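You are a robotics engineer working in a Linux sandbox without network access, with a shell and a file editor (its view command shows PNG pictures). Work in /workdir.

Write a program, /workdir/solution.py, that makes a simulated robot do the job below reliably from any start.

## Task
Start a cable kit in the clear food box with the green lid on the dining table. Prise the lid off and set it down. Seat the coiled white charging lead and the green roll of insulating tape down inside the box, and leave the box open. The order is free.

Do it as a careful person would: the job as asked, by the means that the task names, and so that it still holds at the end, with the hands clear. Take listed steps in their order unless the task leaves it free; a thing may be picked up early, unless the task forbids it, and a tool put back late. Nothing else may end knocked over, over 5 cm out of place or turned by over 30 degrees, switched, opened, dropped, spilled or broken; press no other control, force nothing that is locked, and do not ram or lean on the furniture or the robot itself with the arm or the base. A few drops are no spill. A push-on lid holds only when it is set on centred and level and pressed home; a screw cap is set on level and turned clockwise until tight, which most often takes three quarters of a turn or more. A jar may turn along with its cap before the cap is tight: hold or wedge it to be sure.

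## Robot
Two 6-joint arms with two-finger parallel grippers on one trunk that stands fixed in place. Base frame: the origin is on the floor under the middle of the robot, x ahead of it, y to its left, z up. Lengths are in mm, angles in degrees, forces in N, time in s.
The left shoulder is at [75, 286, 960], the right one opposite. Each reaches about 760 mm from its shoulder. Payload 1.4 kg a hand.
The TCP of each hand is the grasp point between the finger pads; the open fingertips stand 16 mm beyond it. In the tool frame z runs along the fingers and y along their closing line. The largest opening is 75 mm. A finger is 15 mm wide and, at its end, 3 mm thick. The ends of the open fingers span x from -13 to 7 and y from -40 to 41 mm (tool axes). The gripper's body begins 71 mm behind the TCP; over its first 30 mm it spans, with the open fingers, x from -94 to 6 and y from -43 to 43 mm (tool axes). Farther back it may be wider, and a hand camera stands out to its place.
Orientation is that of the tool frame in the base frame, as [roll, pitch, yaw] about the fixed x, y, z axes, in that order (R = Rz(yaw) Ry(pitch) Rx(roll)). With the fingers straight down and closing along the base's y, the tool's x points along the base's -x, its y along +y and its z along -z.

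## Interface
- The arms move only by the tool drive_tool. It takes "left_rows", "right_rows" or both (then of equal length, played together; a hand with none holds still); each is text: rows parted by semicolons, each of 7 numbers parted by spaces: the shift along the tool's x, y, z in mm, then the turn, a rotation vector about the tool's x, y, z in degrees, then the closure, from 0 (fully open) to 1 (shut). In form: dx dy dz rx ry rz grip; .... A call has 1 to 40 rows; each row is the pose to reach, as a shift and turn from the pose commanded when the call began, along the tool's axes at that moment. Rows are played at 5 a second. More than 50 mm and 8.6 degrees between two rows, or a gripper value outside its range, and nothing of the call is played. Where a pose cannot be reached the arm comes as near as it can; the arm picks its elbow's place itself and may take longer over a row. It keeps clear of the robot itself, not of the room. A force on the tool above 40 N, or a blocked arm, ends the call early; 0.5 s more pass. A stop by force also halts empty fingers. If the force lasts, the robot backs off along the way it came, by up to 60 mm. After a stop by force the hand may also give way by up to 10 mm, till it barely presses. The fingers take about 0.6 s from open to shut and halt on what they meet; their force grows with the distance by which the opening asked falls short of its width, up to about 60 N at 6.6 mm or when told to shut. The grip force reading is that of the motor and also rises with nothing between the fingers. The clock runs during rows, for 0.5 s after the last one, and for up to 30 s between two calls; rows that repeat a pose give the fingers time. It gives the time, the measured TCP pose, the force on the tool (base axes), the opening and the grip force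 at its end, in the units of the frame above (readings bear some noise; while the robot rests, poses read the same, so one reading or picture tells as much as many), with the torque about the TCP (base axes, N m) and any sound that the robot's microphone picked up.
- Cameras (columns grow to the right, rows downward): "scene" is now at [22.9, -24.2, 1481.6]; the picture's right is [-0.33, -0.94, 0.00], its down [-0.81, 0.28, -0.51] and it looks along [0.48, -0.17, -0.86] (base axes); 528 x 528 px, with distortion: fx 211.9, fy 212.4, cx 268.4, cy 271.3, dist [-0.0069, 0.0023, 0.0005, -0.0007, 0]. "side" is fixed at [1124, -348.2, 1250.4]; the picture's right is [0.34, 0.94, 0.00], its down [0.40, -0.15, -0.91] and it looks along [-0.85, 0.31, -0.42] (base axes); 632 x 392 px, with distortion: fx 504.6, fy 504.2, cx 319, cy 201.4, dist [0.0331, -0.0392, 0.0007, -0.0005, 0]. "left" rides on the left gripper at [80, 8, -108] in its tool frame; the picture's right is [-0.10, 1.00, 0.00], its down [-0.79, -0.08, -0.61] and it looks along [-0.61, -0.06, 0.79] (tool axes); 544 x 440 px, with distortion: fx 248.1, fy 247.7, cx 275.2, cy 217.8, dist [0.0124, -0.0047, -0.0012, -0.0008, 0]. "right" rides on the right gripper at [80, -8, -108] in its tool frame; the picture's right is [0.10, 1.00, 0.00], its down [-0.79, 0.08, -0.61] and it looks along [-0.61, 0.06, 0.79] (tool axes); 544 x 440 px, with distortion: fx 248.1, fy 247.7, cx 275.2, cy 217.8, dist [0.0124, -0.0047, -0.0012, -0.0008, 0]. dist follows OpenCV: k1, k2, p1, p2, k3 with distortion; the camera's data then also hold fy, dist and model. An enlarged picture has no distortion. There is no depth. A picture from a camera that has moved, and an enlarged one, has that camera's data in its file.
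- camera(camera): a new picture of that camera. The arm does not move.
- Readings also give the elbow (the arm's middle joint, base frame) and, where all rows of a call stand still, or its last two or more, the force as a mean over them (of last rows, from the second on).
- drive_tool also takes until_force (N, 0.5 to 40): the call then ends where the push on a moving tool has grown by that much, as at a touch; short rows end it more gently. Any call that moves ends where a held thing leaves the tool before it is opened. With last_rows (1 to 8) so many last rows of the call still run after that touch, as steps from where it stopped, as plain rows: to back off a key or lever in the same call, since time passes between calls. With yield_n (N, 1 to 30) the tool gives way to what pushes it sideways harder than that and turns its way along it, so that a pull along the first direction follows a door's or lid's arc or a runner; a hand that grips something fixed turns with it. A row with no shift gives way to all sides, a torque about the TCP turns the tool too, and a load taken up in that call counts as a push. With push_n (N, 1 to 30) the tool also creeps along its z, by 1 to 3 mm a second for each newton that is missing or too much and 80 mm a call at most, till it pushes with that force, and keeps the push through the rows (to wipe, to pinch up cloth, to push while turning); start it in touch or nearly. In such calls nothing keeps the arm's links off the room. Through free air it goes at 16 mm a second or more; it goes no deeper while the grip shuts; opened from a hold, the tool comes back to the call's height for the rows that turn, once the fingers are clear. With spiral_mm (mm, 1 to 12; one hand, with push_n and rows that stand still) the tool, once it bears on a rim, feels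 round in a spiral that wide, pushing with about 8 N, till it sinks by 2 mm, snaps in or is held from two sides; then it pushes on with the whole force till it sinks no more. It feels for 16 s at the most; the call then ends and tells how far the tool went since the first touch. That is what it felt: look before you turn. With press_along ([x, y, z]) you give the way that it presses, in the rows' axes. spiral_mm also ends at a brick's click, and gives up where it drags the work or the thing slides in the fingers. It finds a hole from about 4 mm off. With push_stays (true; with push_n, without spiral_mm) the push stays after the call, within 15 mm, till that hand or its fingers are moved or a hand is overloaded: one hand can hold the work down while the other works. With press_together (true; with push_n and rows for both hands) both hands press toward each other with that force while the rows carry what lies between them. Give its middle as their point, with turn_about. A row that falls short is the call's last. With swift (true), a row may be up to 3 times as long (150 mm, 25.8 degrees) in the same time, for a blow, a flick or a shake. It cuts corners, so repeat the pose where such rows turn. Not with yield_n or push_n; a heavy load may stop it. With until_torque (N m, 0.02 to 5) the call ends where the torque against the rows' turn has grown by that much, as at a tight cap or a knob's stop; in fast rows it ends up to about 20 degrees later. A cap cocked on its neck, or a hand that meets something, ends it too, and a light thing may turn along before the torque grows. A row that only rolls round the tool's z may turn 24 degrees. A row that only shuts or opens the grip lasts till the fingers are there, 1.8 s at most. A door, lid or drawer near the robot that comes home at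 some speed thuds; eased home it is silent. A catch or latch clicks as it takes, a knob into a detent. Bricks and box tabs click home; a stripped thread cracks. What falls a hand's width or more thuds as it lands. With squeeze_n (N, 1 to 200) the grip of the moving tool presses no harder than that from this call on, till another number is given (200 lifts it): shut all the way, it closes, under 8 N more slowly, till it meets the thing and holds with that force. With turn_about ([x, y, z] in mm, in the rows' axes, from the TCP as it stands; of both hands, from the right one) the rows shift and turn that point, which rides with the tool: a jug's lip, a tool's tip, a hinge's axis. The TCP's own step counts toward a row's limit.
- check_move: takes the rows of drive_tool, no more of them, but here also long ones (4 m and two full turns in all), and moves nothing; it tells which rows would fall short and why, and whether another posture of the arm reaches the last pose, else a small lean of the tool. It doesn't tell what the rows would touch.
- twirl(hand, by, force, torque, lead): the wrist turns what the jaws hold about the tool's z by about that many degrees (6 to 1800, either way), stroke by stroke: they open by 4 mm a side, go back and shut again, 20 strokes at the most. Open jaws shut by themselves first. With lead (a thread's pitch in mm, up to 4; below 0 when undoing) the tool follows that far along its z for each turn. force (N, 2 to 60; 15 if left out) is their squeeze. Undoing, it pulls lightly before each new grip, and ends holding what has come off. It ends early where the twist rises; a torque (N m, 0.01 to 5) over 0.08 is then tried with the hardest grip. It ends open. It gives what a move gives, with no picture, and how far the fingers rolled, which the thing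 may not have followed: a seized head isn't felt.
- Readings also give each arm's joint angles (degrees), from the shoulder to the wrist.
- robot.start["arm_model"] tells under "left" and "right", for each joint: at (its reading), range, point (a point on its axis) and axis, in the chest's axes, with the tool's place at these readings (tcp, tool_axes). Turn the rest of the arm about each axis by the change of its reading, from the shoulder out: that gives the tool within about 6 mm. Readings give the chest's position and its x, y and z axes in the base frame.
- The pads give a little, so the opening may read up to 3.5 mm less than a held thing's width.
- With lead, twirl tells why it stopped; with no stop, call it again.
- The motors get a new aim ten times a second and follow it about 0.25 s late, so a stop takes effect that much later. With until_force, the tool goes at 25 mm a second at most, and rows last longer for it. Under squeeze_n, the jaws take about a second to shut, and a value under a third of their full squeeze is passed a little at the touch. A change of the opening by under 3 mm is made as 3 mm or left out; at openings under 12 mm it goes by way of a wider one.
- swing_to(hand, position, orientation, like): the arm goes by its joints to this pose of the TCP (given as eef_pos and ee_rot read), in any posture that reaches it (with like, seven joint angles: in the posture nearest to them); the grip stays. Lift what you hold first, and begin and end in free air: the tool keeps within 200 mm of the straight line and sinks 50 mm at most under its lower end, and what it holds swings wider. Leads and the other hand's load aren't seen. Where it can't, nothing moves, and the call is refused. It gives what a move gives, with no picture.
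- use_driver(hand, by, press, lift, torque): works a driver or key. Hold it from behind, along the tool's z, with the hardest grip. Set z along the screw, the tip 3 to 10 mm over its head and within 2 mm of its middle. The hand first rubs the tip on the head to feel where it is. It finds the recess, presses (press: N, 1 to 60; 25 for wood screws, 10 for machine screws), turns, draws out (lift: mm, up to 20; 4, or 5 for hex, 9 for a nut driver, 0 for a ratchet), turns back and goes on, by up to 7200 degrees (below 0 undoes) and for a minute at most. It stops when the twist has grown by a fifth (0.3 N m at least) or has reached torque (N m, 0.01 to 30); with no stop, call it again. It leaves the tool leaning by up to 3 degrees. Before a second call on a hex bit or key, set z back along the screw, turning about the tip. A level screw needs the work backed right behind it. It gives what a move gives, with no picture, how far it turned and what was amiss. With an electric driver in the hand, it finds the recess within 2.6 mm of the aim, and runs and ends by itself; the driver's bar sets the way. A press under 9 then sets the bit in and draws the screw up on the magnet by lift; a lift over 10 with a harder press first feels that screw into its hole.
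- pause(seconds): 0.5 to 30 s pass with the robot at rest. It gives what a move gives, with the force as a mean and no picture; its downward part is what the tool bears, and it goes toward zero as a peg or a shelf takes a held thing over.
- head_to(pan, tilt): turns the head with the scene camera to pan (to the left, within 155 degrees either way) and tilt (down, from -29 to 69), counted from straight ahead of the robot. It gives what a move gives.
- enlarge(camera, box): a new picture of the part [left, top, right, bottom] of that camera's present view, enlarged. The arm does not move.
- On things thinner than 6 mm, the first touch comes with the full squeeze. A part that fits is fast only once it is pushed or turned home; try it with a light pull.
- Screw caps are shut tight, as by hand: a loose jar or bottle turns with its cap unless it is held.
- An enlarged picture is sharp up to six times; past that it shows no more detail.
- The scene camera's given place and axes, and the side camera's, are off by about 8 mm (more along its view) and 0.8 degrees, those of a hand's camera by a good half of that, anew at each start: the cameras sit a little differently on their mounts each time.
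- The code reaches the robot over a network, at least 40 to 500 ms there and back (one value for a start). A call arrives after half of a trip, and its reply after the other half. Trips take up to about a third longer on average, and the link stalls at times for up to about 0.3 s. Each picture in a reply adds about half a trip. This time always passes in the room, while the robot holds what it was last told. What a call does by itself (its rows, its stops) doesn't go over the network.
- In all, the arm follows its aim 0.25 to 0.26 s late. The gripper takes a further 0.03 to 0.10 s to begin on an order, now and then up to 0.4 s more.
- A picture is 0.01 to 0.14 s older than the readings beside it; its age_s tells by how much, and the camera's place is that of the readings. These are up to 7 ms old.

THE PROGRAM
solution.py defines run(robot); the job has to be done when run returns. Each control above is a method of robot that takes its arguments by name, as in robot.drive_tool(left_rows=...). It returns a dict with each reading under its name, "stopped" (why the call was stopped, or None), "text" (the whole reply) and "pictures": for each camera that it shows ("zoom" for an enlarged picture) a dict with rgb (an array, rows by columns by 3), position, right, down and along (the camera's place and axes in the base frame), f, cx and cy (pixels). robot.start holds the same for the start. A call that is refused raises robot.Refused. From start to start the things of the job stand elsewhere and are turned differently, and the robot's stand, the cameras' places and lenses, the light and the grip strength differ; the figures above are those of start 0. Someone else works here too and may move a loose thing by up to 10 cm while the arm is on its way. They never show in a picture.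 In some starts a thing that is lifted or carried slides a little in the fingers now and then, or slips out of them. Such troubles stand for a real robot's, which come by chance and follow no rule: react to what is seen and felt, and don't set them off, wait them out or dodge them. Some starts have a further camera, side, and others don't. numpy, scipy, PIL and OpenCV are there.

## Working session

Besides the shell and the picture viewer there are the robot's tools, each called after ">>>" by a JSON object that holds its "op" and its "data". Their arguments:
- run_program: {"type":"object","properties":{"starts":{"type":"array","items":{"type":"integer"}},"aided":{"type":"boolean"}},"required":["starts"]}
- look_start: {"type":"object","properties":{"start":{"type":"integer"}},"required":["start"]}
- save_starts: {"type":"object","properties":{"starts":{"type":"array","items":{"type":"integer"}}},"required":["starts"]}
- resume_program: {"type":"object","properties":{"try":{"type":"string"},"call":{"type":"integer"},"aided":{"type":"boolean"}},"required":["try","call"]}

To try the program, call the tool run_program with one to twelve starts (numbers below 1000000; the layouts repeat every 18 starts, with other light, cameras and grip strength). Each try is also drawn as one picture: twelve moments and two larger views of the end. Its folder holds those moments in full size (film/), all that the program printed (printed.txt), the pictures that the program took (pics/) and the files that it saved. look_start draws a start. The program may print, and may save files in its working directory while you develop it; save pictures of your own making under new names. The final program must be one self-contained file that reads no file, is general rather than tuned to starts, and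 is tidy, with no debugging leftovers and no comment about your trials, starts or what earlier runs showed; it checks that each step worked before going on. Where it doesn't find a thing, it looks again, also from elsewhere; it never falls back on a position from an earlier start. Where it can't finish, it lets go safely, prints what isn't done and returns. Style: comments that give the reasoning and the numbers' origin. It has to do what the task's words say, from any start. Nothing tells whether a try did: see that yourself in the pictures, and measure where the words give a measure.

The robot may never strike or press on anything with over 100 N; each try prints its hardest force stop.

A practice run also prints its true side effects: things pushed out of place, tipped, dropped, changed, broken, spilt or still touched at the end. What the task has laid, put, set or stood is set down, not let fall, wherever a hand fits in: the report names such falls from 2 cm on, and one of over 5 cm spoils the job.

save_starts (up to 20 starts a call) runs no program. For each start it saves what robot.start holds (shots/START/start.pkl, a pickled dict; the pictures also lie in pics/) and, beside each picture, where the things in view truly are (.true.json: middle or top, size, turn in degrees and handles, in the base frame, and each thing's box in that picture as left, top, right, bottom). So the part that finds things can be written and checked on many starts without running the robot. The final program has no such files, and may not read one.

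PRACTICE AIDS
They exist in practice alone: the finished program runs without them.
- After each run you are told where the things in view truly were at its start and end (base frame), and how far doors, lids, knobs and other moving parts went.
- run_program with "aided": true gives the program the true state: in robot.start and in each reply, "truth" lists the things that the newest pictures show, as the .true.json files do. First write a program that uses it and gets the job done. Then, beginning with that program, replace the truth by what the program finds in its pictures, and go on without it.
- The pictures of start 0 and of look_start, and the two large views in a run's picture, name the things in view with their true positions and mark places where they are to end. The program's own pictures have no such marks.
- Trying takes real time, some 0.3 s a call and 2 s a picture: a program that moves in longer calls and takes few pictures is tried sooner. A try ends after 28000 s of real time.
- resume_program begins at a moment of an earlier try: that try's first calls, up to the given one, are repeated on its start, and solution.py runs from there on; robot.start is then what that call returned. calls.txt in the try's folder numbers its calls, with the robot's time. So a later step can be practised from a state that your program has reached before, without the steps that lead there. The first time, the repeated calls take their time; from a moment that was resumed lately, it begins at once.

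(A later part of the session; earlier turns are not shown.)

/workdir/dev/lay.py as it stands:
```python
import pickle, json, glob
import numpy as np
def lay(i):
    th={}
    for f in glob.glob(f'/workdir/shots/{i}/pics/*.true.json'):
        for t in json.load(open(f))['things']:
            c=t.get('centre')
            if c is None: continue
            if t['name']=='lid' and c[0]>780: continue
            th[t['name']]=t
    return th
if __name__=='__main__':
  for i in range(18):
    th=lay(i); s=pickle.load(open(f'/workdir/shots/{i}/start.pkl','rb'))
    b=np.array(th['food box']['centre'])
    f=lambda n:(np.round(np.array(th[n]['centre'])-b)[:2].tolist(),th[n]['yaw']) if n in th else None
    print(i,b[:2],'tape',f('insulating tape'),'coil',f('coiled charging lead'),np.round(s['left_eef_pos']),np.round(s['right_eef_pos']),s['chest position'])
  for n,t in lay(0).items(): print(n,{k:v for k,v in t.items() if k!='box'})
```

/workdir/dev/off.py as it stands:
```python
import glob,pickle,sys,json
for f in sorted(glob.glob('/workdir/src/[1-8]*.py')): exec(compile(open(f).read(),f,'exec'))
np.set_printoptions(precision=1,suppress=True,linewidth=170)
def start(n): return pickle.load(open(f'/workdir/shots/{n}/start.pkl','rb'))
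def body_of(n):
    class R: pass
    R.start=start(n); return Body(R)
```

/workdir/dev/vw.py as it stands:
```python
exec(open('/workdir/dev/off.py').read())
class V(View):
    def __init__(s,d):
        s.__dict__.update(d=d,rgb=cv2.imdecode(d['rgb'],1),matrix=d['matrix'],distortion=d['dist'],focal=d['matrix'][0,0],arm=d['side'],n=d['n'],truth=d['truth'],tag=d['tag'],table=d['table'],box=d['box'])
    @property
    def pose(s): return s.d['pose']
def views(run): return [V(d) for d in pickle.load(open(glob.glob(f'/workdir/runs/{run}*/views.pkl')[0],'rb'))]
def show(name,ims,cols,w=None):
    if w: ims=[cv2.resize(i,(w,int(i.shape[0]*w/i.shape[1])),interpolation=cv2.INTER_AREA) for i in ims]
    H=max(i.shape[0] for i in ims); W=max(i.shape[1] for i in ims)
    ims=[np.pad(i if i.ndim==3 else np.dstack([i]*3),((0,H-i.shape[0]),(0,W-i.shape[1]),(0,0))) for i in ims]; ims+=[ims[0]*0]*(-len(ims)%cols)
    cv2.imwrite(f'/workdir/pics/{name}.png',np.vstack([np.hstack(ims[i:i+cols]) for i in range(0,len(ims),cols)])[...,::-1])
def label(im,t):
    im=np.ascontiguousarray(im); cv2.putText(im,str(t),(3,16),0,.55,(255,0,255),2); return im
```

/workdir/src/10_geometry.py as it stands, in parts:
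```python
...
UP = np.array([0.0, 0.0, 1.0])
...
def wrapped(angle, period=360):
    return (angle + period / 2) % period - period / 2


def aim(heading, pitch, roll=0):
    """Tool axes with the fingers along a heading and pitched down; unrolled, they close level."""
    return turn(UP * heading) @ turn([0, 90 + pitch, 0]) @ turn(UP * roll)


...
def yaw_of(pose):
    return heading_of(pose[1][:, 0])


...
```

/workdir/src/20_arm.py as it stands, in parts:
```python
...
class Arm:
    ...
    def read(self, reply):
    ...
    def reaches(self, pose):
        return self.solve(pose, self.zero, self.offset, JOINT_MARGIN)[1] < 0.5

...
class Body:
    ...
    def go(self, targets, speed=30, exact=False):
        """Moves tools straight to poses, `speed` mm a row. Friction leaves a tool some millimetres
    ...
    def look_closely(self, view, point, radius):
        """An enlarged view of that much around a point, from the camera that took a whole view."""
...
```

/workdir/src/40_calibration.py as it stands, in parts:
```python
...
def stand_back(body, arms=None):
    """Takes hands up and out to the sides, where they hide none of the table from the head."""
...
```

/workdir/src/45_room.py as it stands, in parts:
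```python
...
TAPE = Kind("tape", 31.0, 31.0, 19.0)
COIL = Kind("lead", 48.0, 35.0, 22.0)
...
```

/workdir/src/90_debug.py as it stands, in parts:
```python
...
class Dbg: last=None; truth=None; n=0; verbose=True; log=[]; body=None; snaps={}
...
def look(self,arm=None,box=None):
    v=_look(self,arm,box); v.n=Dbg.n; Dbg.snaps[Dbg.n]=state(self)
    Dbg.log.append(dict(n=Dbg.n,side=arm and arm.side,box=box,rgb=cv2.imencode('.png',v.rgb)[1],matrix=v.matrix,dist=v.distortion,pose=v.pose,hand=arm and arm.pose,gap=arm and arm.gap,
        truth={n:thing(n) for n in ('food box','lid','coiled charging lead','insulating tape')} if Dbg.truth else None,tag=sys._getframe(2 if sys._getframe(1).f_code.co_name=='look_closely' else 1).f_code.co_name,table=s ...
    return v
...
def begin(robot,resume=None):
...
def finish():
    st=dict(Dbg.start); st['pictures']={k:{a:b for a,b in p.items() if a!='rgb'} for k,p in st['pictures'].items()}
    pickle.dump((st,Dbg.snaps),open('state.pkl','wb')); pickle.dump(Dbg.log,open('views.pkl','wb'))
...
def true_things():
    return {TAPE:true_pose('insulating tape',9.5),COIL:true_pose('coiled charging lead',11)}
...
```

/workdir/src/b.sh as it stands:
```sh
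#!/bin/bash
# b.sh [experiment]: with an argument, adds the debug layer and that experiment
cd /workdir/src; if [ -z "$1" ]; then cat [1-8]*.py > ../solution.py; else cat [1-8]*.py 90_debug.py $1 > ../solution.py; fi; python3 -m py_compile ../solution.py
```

View /workdir/pics/t.png

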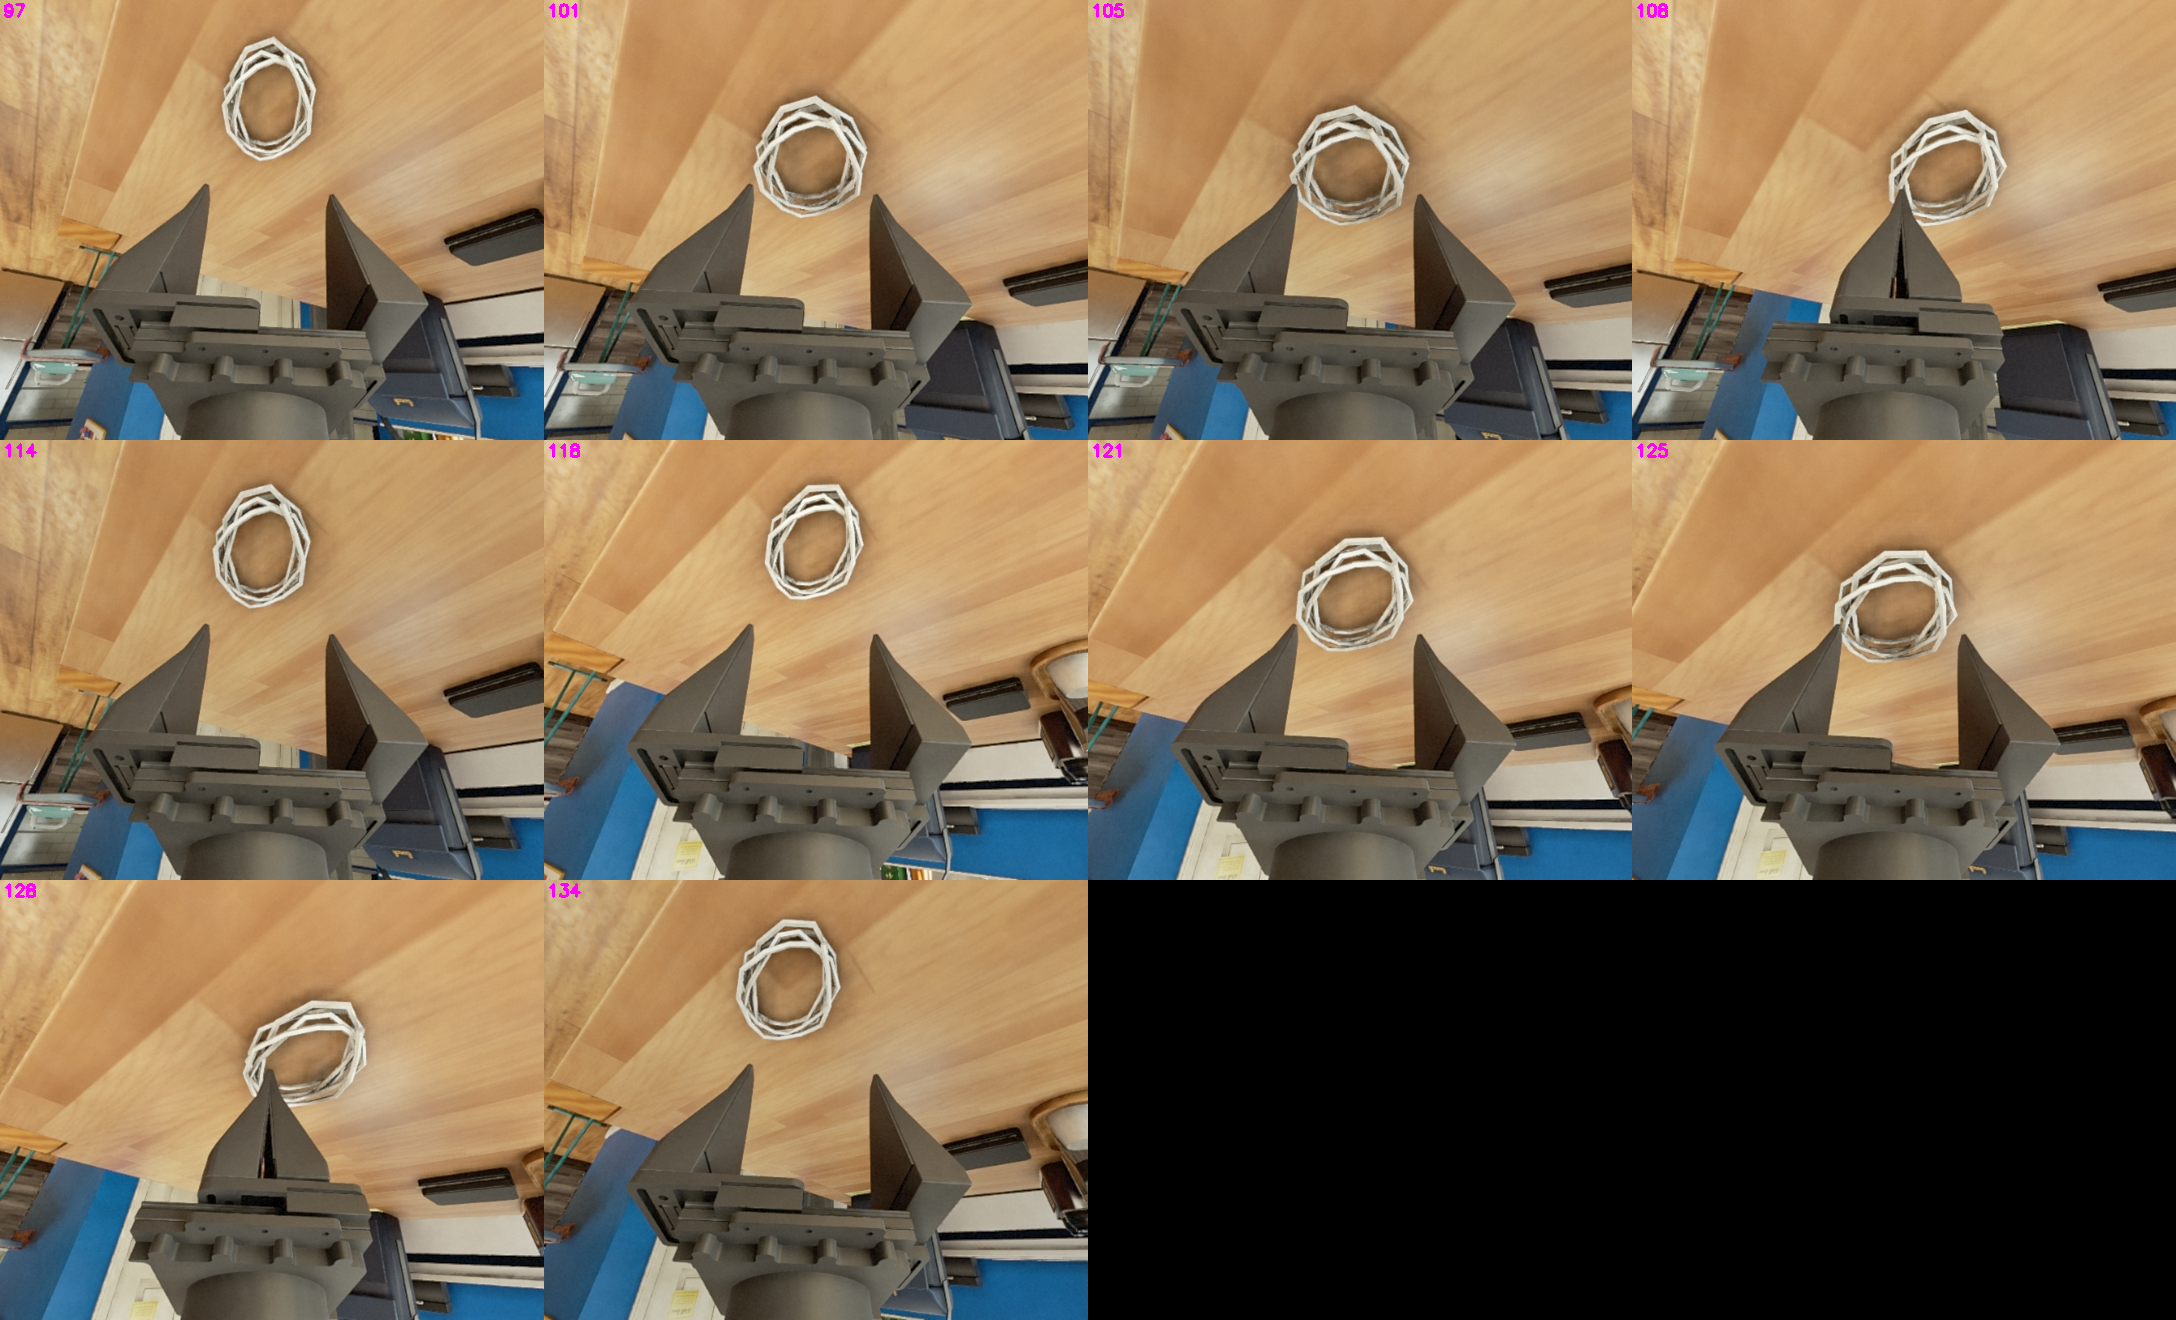

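```bash
cd /workdir/src; cat > x12.py <<'E'
def run(robot):
    body=begin(robot); Dbg.verbose=None
    try:
        stand_back(body); whole=body.look(); t=true_things()
        for p in t.values(): body.look_closely(whole,p[0],110)
        P={}
        for A,k in ((body.left,TAPE),(body.right,COIL)):
            c=t[k]; h=wrapped(yaw_of(c),180) if k is COIL else -15
            P[A]=c[0],next((R for p in (65,55,45,35) for R in [aim(h,p)] if A.reaches((c[0]+UP*40,R))),aim(0,45))
        for up in (130,45):
            body.go({A:(p+UP*up,R) for A,(p,R) in P.items()},40)
            for A in P: body.look(A)
    except Trouble as e: print('TROUBLE',e)
    finally: finish()
E
./b.sh x12.py; python3 - <<'E'
import sys; sys.path.insert(0,'/workdir/dev')
from lay import lay
print([lay(i)['coiled charging lead']['size'] for i in range(18)]); print([lay(i)['insulating tape']['size'] for i in range(18)])
import collections
print(collections.Counter(n for i in range(18) for n in lay(i)))
E
```

```text
[[68.0, 65.0, 22.0], [68.0, 65.0, 22.0], [68.0, 65.0, 22.0], [68.0, 65.0, 22.0], [68.0, 65.0, 22.0], [68.0, 65.0, 22.0], [68.0, 65.0, 22.0], [68.0, 65.0, 22.0], [68.0, 65.0, 22.0], [68.0, 65.0, 22.0], [68.0, 65.0, 22.0], [68.0, 65.0, 22.0], [68.0, 65.0, 22.0], [68.0, 65.0, 22.0], [68.0, 65.0, 22.0], [68.0, 65.0, 22.0], [68.0, 65.0, 22.0], [68.0, 65.0, 22.0]]
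[[62.0, 62.0, 19.0], [62.0, 62.0, 19.0], [62.0, 62.0, 19.0], [62.0, 62.0, 19.0], [62.0, 62.0, 19.0], [62.0, 62.0, 19.0], [62.0, 62.0, 19.0], [62.0, 62.0, 19.0], [62.0, 62.0, 19.0], [62.0, 62.0, 19.0], [62.0, 62.0, 19.0], [62.0, 62.0, 19.0], [62.0, 62.0, 19.0], [62.0, 62.0, 19.0], [62.0, 62.0, 19.0], [62.0, 62.0, 19.0], [62.0, 62.0, 19.0], [62.0, 62.0, 19.0]]
Counter({'food box': 18, 'coiled charging lead': 18, 'insulating tape': 18, 'lid': 18})
```

>>> {"op": "run_program", "data": {"starts": [18,19,20,21,22,23,24,25,26,27,28,29], "aided": true}}

```text
start 18: the program ran to its end; ended at 9 s after 10 calls; force stops 0; side effects: none; picture: runs/048_start18/film.png
truly, at the start (base frame, mm): food box middle [530.0, -50.0, 795.0], turned 0.0 degrees; coiled charging lead middle [524.0, -319.0, 771.0], turned -144.0 degrees; insulating tape middle [530.0, 107.0, 769.0], turned -125.0 degrees; lid middle [530.0, -50.0, 828.0], turned 0.0 degrees
truly, at the end (base frame, mm): food box middle [530.0, -50.0, 795.0], turned 0.0 degrees; coiled charging lead middle [524.0, -319.0, 771.0], turned -144.0 degrees; food box top [530.0, -50.0, 764.0], turned 0.0 degrees; insulating tape middle [530.0, 107.0, 769.0], turned -125.0 degrees; lid middle [530.0, -50.0, 828.0], turned 0.0 degrees; salt mill middle [853.0, -144.0, 810.0], turned -90.0 degrees; salt mill top middle [853.0, -144.0, 881.0], turned to 0.0 degrees (shut 0.0, open 360.0); mayonnaise bottle middle [902.0, 53.0, 847.0], turned -40.0 degrees; lid middle [902.0, 53.0, 921.0], turned -40.0 degrees; chilli sauce bottle middle [902.0, -32.0, 829.0], turned -30.0 degrees; lid middle [902.0, -32.0, 886.0], turned -30.0 degrees; condiment caddy middle [928.0, 55.0, 867.0], turned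 -87.0 degrees; wallet flap middle [922.0, -255.0, 780.0], turned to -0.0 degrees (shut 0.0, open 175.0); wallet middle [922.0, -255.0, 766.0], turned -86.0 degrees; relish bottle middle [946.0, 131.0, 842.0], turned -60.0 degrees; mill tray middle [898.0, -138.0, 767.0], turned -82.0 degrees
truly, parts that move: salt mill top turns from 0 (shut) to 360 (open) degrees: 0 at the start, 0 to 0 on the way, 0 at the end; wallet flap turns from 0 (shut) to 175 (open) degrees: -0 at the start, -0 to -0 on the way, -0 at the end
box [530, -50, 795] y0 t0 | lid [530, -50, 828] y0 t0 | coil [524, -319, 771] y-144 t0 | tape [530, 107, 769] y-125 t0

start 19: the program ran to its end; ended at 8 s after 10 calls; force stops 0; side effects: none; picture: runs/048_start19/film.png
truly, at the start (base frame, mm): food box middle [530.0, 0.0, 795.0], turned 0.0 degrees; coiled charging lead middle [589.0, -289.0, 771.0], turned 52.0 degrees; food box top [530.0, 0.0, 764.0], turned 0.0 degrees; insulating tape middle [563.0, 191.0, 769.0], turned -39.0 degrees; lid middle [530.0, 0.0, 828.0], turned 0.0 degrees
truly, at the end (base frame, mm): food box middle [530.0, 0.0, 795.0], turned 0.0 degrees; coiled charging lead middle [589.0, -289.0, 771.0], turned 52.0 degrees; food box top [530.0, 0.0, 764.0], turned 0.0 degrees; insulating tape middle [563.0, 191.0, 769.0], turned -39.0 degrees; lid middle [530.0, 0.0, 828.0], turned 0.0 degrees; salt mill middle [853.0, -94.0, 810.0], turned -90.0 degrees; salt mill top middle [853.0, -94.0, 881.0], turned to 0.0 degrees (shut 0.0, open 360.0); wallet flap middle [922.0, -205.0, 780.0], turned to -0.0 degrees (shut 0.0, open 175.0); mayonnaise bottle middle [902.0, 104.0, 847.0], turned -40.0 degrees; wallet middle [922.0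, -205.0, 766.0], turned -86.0 degrees; lid middle [902.0, 104.0, 921.0], turned -40.0 degrees; condiment caddy middle [928.0, 105.0, 867.0], turned -87.0 degrees; mill tray middle [898.0, -88.0, 767.0], turned -82.0 degrees; chilli sauce bottle middle [902.0, 19.0, 829.0], turned -30.0 degrees; relish bottle middle [946.0, 181.0, 842.0], turned -60.0 degrees; lid middle [902.0, 19.0, 886.0], turned -30.0 degrees
truly, parts that move: salt mill top turns from 0 (shut) to 360 (open) degrees: 0 at the start, 0 to 0 on the way, 0 at the end; wallet flap turns from 0 (shut) to 175 (open) degrees: -0 at the start, -0 to -0 on the way, -0 at the end
box [530, 0, 795] y0 t0 | lid [530, 0, 828] y0 t0 | coil [589, -289, 771] y52 t0 | tape [563, 191, 769] y-39 t0

start 20: the program ran to its end; ended at 8 s after 10 calls; force stops 0; side effects: none; picture: runs/048_start20/film.png
truly, at the start (base frame, mm): food box middle [480.0, -50.0, 795.0], turned 0.0 degrees; coiled charging lead middle [594.0, -291.0, 771.0], turned 135.0 degrees; insulating tape middle [568.0, 164.0, 769.0], turned 135.0 degrees; lid middle [480.0, -50.0, 828.0], turned 0.0 degrees
truly, at the end (base frame, mm): food box middle [480.0, -50.0, 795.0], turned 0.0 degrees; coiled charging lead middle [595.0, -292.0, 771.0], turned 136.0 degrees; food box top [480.0, -50.0, 764.0], turned 0.0 degrees; insulating tape middle [568.0, 164.0, 769.0], turned 135.0 degrees; lid middle [480.0, -50.0, 828.0], turned 0.0 degrees; salt mill middle [803.0, -144.0, 810.0], turned -90.0 degrees; salt mill top middle [803.0, -144.0, 881.0], turned to 0.0 degrees (shut 0.0, open 360.0); wallet flap middle [872.0, -255.0, 780.0], turned to -0.0 degrees (shut 0.0, open 175.0); wallet middle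 [872.0, -255.0, 766.0], turned -86.0 degrees; mill tray middle [848.0, -138.0, 767.0], turned -82.0 degrees; mayonnaise bottle middle [852.0, 53.0, 847.0], turned -40.0 degrees; lid middle [852.0, 53.0, 921.0], turned -40.0 degrees; relish bottle middle [896.0, 131.0, 842.0], turned -60.0 degrees; condiment caddy middle [878.0, 55.0, 867.0], turned -87.0 degrees; lid middle [896.0, 131.0, 911.0], turned -60.0 degrees; pepper mill middle [892.0, -132.0, 810.0], turned -90.0 degrees
truly, parts that move: salt mill top turns from 0 (shut) to 360 (open) degrees: 0 at the start, 0 to 0 on the way, 0 at the end; wallet flap turns from 0 (shut) to 175 (open) degrees: -0 at the start, -0 to -0 on the way, -0 at the end; pepper mill top turns from 0 (shut) to 360 (open) degrees: 0 at the start, 0 to 0 on the way, 0 at the end
box [480, -50, 795] y0 t0 | lid [480, -50, 828] y0 t0 | coil [594, -291, 771] y135 t0 | tape [568, 164, 769] y135 t0

start 21: the program ran to its end; ended at 12 s after 10 calls; force stops 0; side effects: none; picture: runs/048_start21/film.png
truly, at the start (base frame, mm): food box middle [530.0, -50.0, 795.0], turned 0.0 degrees; coiled charging lead middle [471.0, -281.0, 771.0], turned -86.0 degrees; insulating tape middle [579.0, 76.0, 769.0], turned 140.0 degrees; lid middle [530.0, -50.0, 828.0], turned 0.0 degrees
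truly, at the end (base frame, mm): food box middle [530.0, -50.0, 795.0], turned 0.0 degrees; coiled charging lead middle [471.0, -281.0, 771.0], turned -86.0 degrees; insulating tape middle [579.0, 76.0, 769.0], turned 140.0 degrees; lid middle [530.0, -50.0, 828.0], turned 0.0 degrees; mayonnaise bottle middle [902.0, 53.0, 847.0], turned -40.0 degrees; chilli sauce bottle middle [902.0, -32.0, 829.0], turned -30.0 degrees; lid middle [902.0, 53.0, 921.0], turned -40.0 degrees; condiment caddy middle [928.0, 55.0, 867.0], turned -87.0 degrees; lid middle [902.0, -32.0, 886.0], turned -30.0 degrees; salt mill middle [853.0, -144.0, 810.0], turned -90.0 degrees; salt mill top middle [853.0, -144.0, 881.0], turned to 0.0 degrees (shut 0.0, open 360.0); relish bottle middle [946.0, 131.0, 842.0], turned -60.0 degrees; lid middle [946.0, 131.0, 911.0], turned -60.0 degrees; mill tray middle [898.0, -138.0, 767.0], turned -82.0 degrees; vinegar bottle middle [958.0, -14.0, 842.0], turned -50.0 degrees; lid middle [958.0, -14.0, 911.0], turned -50.0 degrees
truly, parts that move: salt mill top turns from 0 (shut) to 360 (open) degrees: 0 at the start, 0 to 0 on the way, 0 at the end
box [530, -50, 795] y0 t0 | lid [530, -50, 828] y0 t0 | coil [471, -281, 771] y-86 t0 | tape [579, 76, 769] y140 t0

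start 22: the program ran to its end; ended at 10 s after 10 calls; force stops 0; side effects: none; picture: runs/048_start22/film.png
truly, at the start (base frame, mm): food box middle [530.0, 50.0, 795.0], turned 0.0 degrees; coiled charging lead middle [647.0, -231.0, 771.0], turned -40.0 degrees; insulating tape middle [500.0, 252.0, 769.0], turned -52.0 degrees; lid middle [530.0, 50.0, 828.0], turned 0.0 degrees
truly, at the end (base frame, mm): food box middle [530.0, 50.0, 795.0], turned 0.0 degrees; coiled charging lead middle [647.0, -231.0, 771.0], turned -40.0 degrees; food box top [530.0, 50.0, 764.0], turned 0.0 degrees; insulating tape middle [500.0, 252.0, 769.0], turned -52.0 degrees; lid middle [530.0, 50.0, 828.0], turned 0.0 degrees; salt mill middle [853.0, -44.0, 810.0], turned -90.0 degrees; salt mill top middle [853.0, -44.0, 881.0], turned to 0.0 degrees (shut 0.0, open 360.0); wallet flap middle [922.0, -155.0, 780.0], turned to -0.0 degrees (shut 0.0, open 175.0); wallet middle [922.0, -155.0, 766.0], turned -86.0 degrees; mill tray middle [898.0, -38.0, 767.0], turned -82.0 degrees; pepper mill middle [942.0, -32.0, 810.0], turned -90.0 degrees; pepper mill top middle [942.0, -32.0, 881.0], turned to 0.0 degrees (shut 0.0, open 360.0); chilli sauce bottle middle [903.0, 68.0, 829.0], turned -30.0 degrees; lid middle [903.0, 68.0, 886.0], turned -30.0 degrees; mayonnaise bottle middle [902.0, 153.0, 847.0], turned -40.0 degrees; lid middle [902.0, 153.0, 921.0], turned -40.0 degrees
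truly, parts that move: salt mill top turns from 0 (shut) to 360 (open) degrees: 0 at the start, 0 to 0 on the way, 0 at the end; wallet flap turns from 0 (shut) to 175 (open) degrees: -0 at the start, -0 to -0 on the way, -0 at the end; pepper mill top turns from 0 (shut) to 360 (open) degrees: 0 at the start, 0 to 0 on the way, 0 at the end
box [530, 50, 795] y0 t0 | lid [530, 50, 828] y0 t0 | coil [647, -231, 771] y-40 t0 | tape [500, 252, 769] y-52 t0

start 23: the program ran to its end; ended at 9 s after 10 calls; force stops 0; side effects: none; picture: runs/048_start23/film.png
truly, at the start (base frame, mm): food box middle [530.0, 50.0, 795.0], turned 0.0 degrees; coiled charging lead middle [512.0, -82.0, 771.0], turned 33.0 degrees; food box top [530.0, 50.0, 764.0], turned 0.0 degrees; insulating tape middle [505.0, 199.0, 769.0], turned 36.0 degrees; lid middle [530.0, 50.0, 828.0], turned 0.0 degrees
truly, at the end (base frame, mm): food box middle [530.0, 50.0, 795.0], turned 0.0 degrees; coiled charging lead middle [512.0, -82.0, 771.0], turned 33.0 degrees; food box top [530.0, 50.0, 764.0], turned 0.0 degrees; insulating tape middle [573.0, 202.0, 769.0], turned 39.0 degrees; lid middle [530.0, 50.0, 828.0], turned 0.0 degrees; salt mill middle [853.0, -44.0, 810.0], turned -90.0 degrees; salt mill top middle [853.0, -44.0, 881.0], turned to 0.0 degrees (shut 0.0, open 360.0); mill tray middle [898.0, -38.0, 767.0], turned -82.0 degrees; mayonnaise bottle middle [902.0, 153.0, 847.0], turned -40.0 degrees; lid middle [902.0, 153.0, 921.0], turned -40.0 degrees; wallet flap middle [922.0, -155.0, 780.0], turned to -0.0 degrees (shut 0.0, open 175.0); wallet middle [922.0, -155.0, 766.0], turned -86.0 degrees; chilli sauce bottle middle [903.0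, 68.0, 829.0], turned -30.0 degrees; lid middle [903.0, 68.0, 886.0], turned -30.0 degrees; condiment caddy middle [928.0, 155.0, 867.0], turned -87.0 degrees; pepper mill middle [942.0, -32.0, 810.0], turned -90.0 degrees
truly, parts that move: salt mill top turns from 0 (shut) to 360 (open) degrees: 0 at the start, 0 to 0 on the way, 0 at the end; wallet flap turns from 0 (shut) to 175 (open) degrees: -0 at the start, -0 to -0 on the way, -0 at the end; pepper mill top turns from 0 (shut) to 360 (open) degrees: 0 at the start, 0 to 0 on the way, 0 at the end
box [530, 50, 795] y0 t0 | lid [530, 50, 828] y0 t0 | coil [512, -82, 771] y33 t0 | tape [505, 199, 769] y36 t0

start 24: the program ran to its end; ended at 11 s after 10 calls; force stops 0; side effects: none; picture: runs/048_start24/film.png
truly, at the start (base frame, mm): food box middle [530.0, 50.0, 795.0], turned 0.0 degrees; coiled charging lead middle [534.0, -101.0, 771.0], turned 180.0 degrees; insulating tape middle [482.0, 187.0, 769.0], turned -99.0 degrees; lid middle [530.0, 50.0, 828.0], turned 0.0 degrees
truly, at the end (base frame, mm): food box middle [530.0, 50.0, 795.0], turned 0.0 degrees; coiled charging lead middle [534.0, -101.0, 771.0], turned 180.0 degrees; food box top [530.0, 50.0, 764.0], turned 0.0 degrees; insulating tape middle [482.0, 187.0, 769.0], turned -99.0 degrees; lid middle [530.0, 50.0, 828.0], turned 0.0 degrees; salt mill middle [853.0, -44.0, 810.0], turned -90.0 degrees; salt mill top middle [853.0, -44.0, 881.0], turned to 0.0 degrees (shut 0.0, open 360.0); mill tray middle [898.0, -38.0, 767.0], turned -82.0 degrees; wallet flap middle [922.0, -155.0, 780.0], turned to -0.0 degrees (shut 0.0, open 175.0); wallet middle [922.0, -155.0, 766.0], turned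 -86.0 degrees; chilli sauce bottle middle [902.0, 69.0, 829.0], turned -30.0 degrees; lid middle [902.0, 69.0, 886.0], turned -30.0 degrees; pepper mill middle [942.0, -32.0, 810.0], turned -90.0 degrees; mayonnaise bottle middle [902.0, 154.0, 847.0], turned -40.0 degrees; pepper mill top middle [942.0, -32.0, 881.0], turned to 0.0 degrees (shut 0.0, open 360.0); lid middle [902.0, 154.0, 921.0], turned -40.0 degrees
truly, parts that move: salt mill top turns from 0 (shut) to 360 (open) degrees: 0 at the start, 0 to 0 on the way, 0 at the end; wallet flap turns from 0 (shut) to 175 (open) degrees: -0 at the start, -0 to -0 on the way, -0 at the end; pepper mill top turns from 0 (shut) to 360 (open) degrees: 0 at the start, 0 to 0 on the way, 0 at the end
box [530, 50, 795] y0 t0 | lid [530, 50, 828] y0 t0 | coil [534, -101, 771] y180 t0 | tape [482, 187, 769] y-99 t0

start 25: the program ran to its end; ended at 9 s after 10 calls; force stops 0; side effects: none; picture: runs/048_start25/film.png
truly, at the start (base frame, mm): food box middle [480.0, 50.0, 795.0], turned 0.0 degrees; coiled charging lead middle [540.0, -131.0, 771.0], turned 87.0 degrees; insulating tape middle [501.0, 291.0, 769.0], turned 7.0 degrees; lid middle [480.0, 50.0, 828.0], turned 0.0 degrees
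truly, at the end (base frame, mm): food box middle [480.0, 50.0, 795.0], turned 0.0 degrees; coiled charging lead middle [541.0, -55.0, 771.0], turned 80.0 degrees; insulating tape middle [501.0, 291.0, 769.0], turned 7.0 degrees; lid middle [480.0, 50.0, 828.0], turned 0.0 degrees; salt mill middle [803.0, -44.0, 810.0], turned -90.0 degrees; salt mill top middle [803.0, -44.0, 881.0], turned to 0.0 degrees (shut 0.0, open 360.0); mill tray middle [848.0, -38.0, 767.0], turned -82.0 degrees; wallet flap middle [872.0, -155.0, 780.0], turned to -0.0 degrees (shut 0.0, open 175.0); wallet middle [872.0, -155.0, 766.0], turned -86.0 degrees; pepper mill middle [892.0, -32.0, 810.0], turned -90.0 degrees; pepper mill top middle [892.0, -32.0, 881.0], turned to 0.0 degrees (shut 0.0, open 360.0); chilli sauce bottle middle [852.0, 69.0, 829.0], turned -30.0 degrees; lid middle [852.0, 69.0, 886.0], turned -30.0 degrees; mayonnaise bottle middle [852.0, 154.0, 847.0], turned -40.0 degrees; lid middle [852.0, 154.0, 921.0], turned -40.0 degrees; relish bottle middle [896.0, 231.0, 842.0], turned -60.0 degrees
truly, parts that move: salt mill top turns from 0 (shut) to 360 (open) degrees: 0 at the start, 0 to 0 on the way, 0 at the end; wallet flap turns from 0 (shut) to 175 (open) degrees: -0 at the start, -0 to -0 on the way, -0 at the end; pepper mill top turns from 0 (shut) to 360 (open) degrees: 0 at the start, 0 to 0 on the way, 0 at the end
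box [480, 50, 795] y0 t0 | lid [480, 50, 828] y0 t0 | coil [540, -131, 771] y87 t0 | tape [501, 291, 769] y7 t0

start 26: the program ran to its end; ended at 8 s after 10 calls; force stops 0; side effects: none; picture: runs/048_start26/film.png
truly, at the start (base frame, mm): food box middle [480.0, -50.0, 795.0], turned 0.0 degrees; coiled charging lead middle [591.0, -207.0, 771.0], turned -133.0 degrees; insulating tape middle [492.0, 139.0, 769.0], turned -121.0 degrees; lid middle [480.0, -50.0, 828.0], turned 0.0 degrees
truly, at the end (base frame, mm): food box middle [480.0, -50.0, 795.0], turned 0.0 degrees; coiled charging lead middle [657.0, -214.0, 771.0], turned -132.0 degrees; food box top [480.0, -50.0, 764.0], turned 0.0 degrees; insulating tape middle [492.0, 139.0, 769.0], turned -121.0 degrees; lid middle [480.0, -50.0, 828.0], turned 0.0 degrees; salt mill middle [803.0, -144.0, 810.0], turned -90.0 degrees; salt mill top middle [803.0, -144.0, 881.0], turned to 0.0 degrees (shut 0.0, open 360.0); mill tray middle [848.0, -138.0, 767.0], turned -82.0 degrees; wallet flap middle [872.0, -255.0, 780.0], turned to -0.0 degrees (shut 0.0, open 175.0); wallet middle [872.0, -255.0, 766.0], turned -86.0 degrees; pepper mill middle [892.0, -132.0, 810.0], turned -90.0 degrees; chilli sauce bottle middle [852.0, -32.0, 829.0], turned -30.0 degrees; pepper mill top middle [892.0, -132.0, 881.0], turned to 0.0 degrees (shut 0.0, open 360.0); lid middle [852.0, -32.0, 886.0], turned -30.0 degrees; mayonnaise bottle middle [852.0, 53.0, 847.0], turned -40.0 degrees; vinegar bottle middle [908.0, -14.0, 842.0], turned -50.0 degrees
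truly, parts that move: salt mill top turns from 0 (shut) to 360 (open) degrees: 0 at the start, 0 to 0 on the way, 0 at the end; wallet flap turns from 0 (shut) to 175 (open) degrees: -0 at the start, -0 to -0 on the way, -0 at the end; pepper mill top turns from 0 (shut) to 360 (open) degrees: 0 at the start, 0 to 0 on the way, 0 at the end
box [480, -50, 795] y0 t0 | lid [480, -50, 828] y0 t0 | coil [591, -207, 771] y-133 t0 | tape [492, 139, 769] y-121 t0

start 27: the program ran to its end; ended at 10 s after 10 calls; force stops 0; side effects: none; picture: runs/048_start27/film.png
truly, at the start (base frame, mm): food box middle [480.0, 50.0, 795.0], turned 0.0 degrees; coiled charging lead middle [614.0, -157.0, 771.0], turned -96.0 degrees; insulating tape middle [418.0, 346.0, 769.0], turned -42.0 degrees; lid middle [480.0, 50.0, 828.0], turned 0.0 degrees
truly, at the end (base frame, mm): food box middle [480.0, 50.0, 795.0], turned 0.0 degrees; coiled charging lead middle [614.0, -157.0, 771.0], turned -96.0 degrees; food box top [480.0, 50.0, 764.0], turned 0.0 degrees; insulating tape middle [427.0, 398.0, 769.0], turned -43.0 degrees; salt mill middle [803.0, -44.0, 810.0], turned -90.0 degrees; salt mill top middle [803.0, -44.0, 881.0], turned to 0.0 degrees (shut 0.0, open 360.0); lid middle [480.0, 50.0, 828.0], turned 0.0 degrees; wallet flap middle [872.0, -155.0, 780.0], turned to -0.0 degrees (shut 0.0, open 175.0); wallet middle [872.0, -155.0, 766.0], turned -86.0 degrees; mill tray middle [848.0, -38.0, 767.0], turned -82.0 degrees; pepper mill middle [892.0, -32.0, 810.0], turned -90.0 degrees; pepper mill top middle [892.0, -32.0, 881.0], turned to 0.0 degrees (shut 0.0, open 360.0); chilli sauce bottle middle [853.0, 68.0, 829.0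], turned -30.0 degrees; lid middle [853.0, 68.0, 886.0], turned -30.0 degrees; vinegar bottle middle [908.0, 86.0, 842.0], turned -50.0 degrees; lid middle [908.0, 86.0, 911.0], turned -50.0 degrees
truly, parts that move: salt mill top turns from 0 (shut) to 360 (open) degrees: 0 at the start, 0 to 0 on the way, 0 at the end; wallet flap turns from 0 (shut) to 175 (open) degrees: -0 at the start, -0 to -0 on the way, -0 at the end; pepper mill top turns from 0 (shut) to 360 (open) degrees: 0 at the start, 0 to 0 on the way, 0 at the end
box [480, 50, 795] y0 t0 | lid [480, 50, 828] y0 t0 | coil [614, -157, 771] y-96 t0 | tape [418, 346, 769] y-42 t0

start 28: the program ran to its end; ended at 9 s after 10 calls; force stops 0; side effects: none; picture: runs/048_start28/film.png
truly, at the start (base frame, mm): food box middle [530.0, 0.0, 795.0], turned 0.0 degrees; coiled charging lead middle [479.0, -248.0, 771.0], turned -130.0 degrees; food box top [530.0, 0.0, 764.0], turned 0.0 degrees; insulating tape middle [454.0, 127.0, 769.0], turned -132.0 degrees; lid middle [530.0, 0.0, 828.0], turned 0.0 degrees
truly, at the end (base frame, mm): food box middle [530.0, 0.0, 795.0], turned 0.0 degrees; coiled charging lead middle [479.0, -248.0, 771.0], turned -130.0 degrees; food box top [530.0, 0.0, 764.0], turned 0.0 degrees; insulating tape middle [454.0, 127.0, 769.0], turned -132.0 degrees; lid middle [530.0, 0.0, 828.0], turned 0.0 degrees; salt mill middle [853.0, -94.0, 810.0], turned -90.0 degrees; salt mill top middle [853.0, -94.0, 881.0], turned to 0.0 degrees (shut 0.0, open 360.0); wallet flap middle [922.0, -205.0, 780.0], turned to -0.0 degrees (shut 0.0, open 175.0); mayonnaise bottle middle [902.0, 103.0, 847.0], turned -40.0 degrees; wallet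 middle [922.0, -205.0, 766.0], turned -86.0 degrees
truly, parts that move: salt mill top turns from 0 (shut) to 360 (open) degrees: 0 at the start, 0 to 0 on the way, 0 at the end; wallet flap turns from 0 (shut) to 175 (open) degrees: -0 at the start, -0 to -0 on the way, -0 at the end
box [530, 0, 795] y0 t0 | lid [530, 0, 828] y0 t0 | coil [479, -248, 771] y-130 t0 | tape [454, 127, 769] y-132 t0

start 29: the program ran to its end; ended at 8 s after 10 calls; force stops 0; side effects: none; picture: runs/048_start29/film.png
truly, at the start (base frame, mm): food box middle [480.0, 0.0, 795.0], turned 0.0 degrees; coiled charging lead middle [449.0, -195.0, 771.0], turned 92.0 degrees; food box top [480.0, 0.0, 764.0], turned 0.0 degrees; insulating tape middle [385.0, 220.0, 769.0], turned 174.0 degrees; lid middle [480.0, 0.0, 828.0], turned 0.0 degrees
truly, at the end (base frame, mm): food box middle [480.0, 0.0, 795.0], turned 0.0 degrees; coiled charging lead middle [449.0, -195.0, 771.0], turned 92.0 degrees; food box top [480.0, 0.0, 764.0], turned 0.0 degrees; insulating tape middle [385.0, 220.0, 769.0], turned 174.0 degrees; lid middle [480.0, 0.0, 828.0], turned 0.0 degrees; salt mill middle [803.0, -94.0, 810.0], turned -90.0 degrees; salt mill top middle [803.0, -94.0, 881.0], turned to 0.0 degrees (shut 0.0, open 360.0); mill tray middle [848.0, -88.0, 767.0], turned -82.0 degrees; wallet flap middle [872.0, -205.0, 780.0], turned to -0.0 degrees (shut 0.0, open 175.0); wallet middle [872.0, -205.0, 766.0], turned -86.0 degrees
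truly, parts that move: salt mill top turns from 0 (shut) to 360 (open) degrees: 0 at the start, 0 to 0 on the way, 0 at the end; wallet flap turns from 0 (shut) to 175 (open) degrees: -0 at the start, -0 to -0 on the way, -0 at the end
box [480, 0, 795] y0 t0 | lid [480, 0, 828] y0 t0 | coil [449, -195, 771] y92 t0 | tape [385, 220, 769] y174 t0
```

```bash
cd /workdir/dev; cat > r9.py <<'E'
exec(open('/workdir/dev/vw.py').read())
ims=[];ims2=[]
for s in range(18,30):
    vs=views(f'048_start{s}')
    ims+=[label(v.rgb.copy(),s) for v in vs[1:3]]
    ims2+=[label(v.rgb[:300].copy(),s) for v in vs[3:]]
show('t',ims,6,330); show('u',ims2,6,330)
E
python3 r9.py
```

```text
(no output)
```

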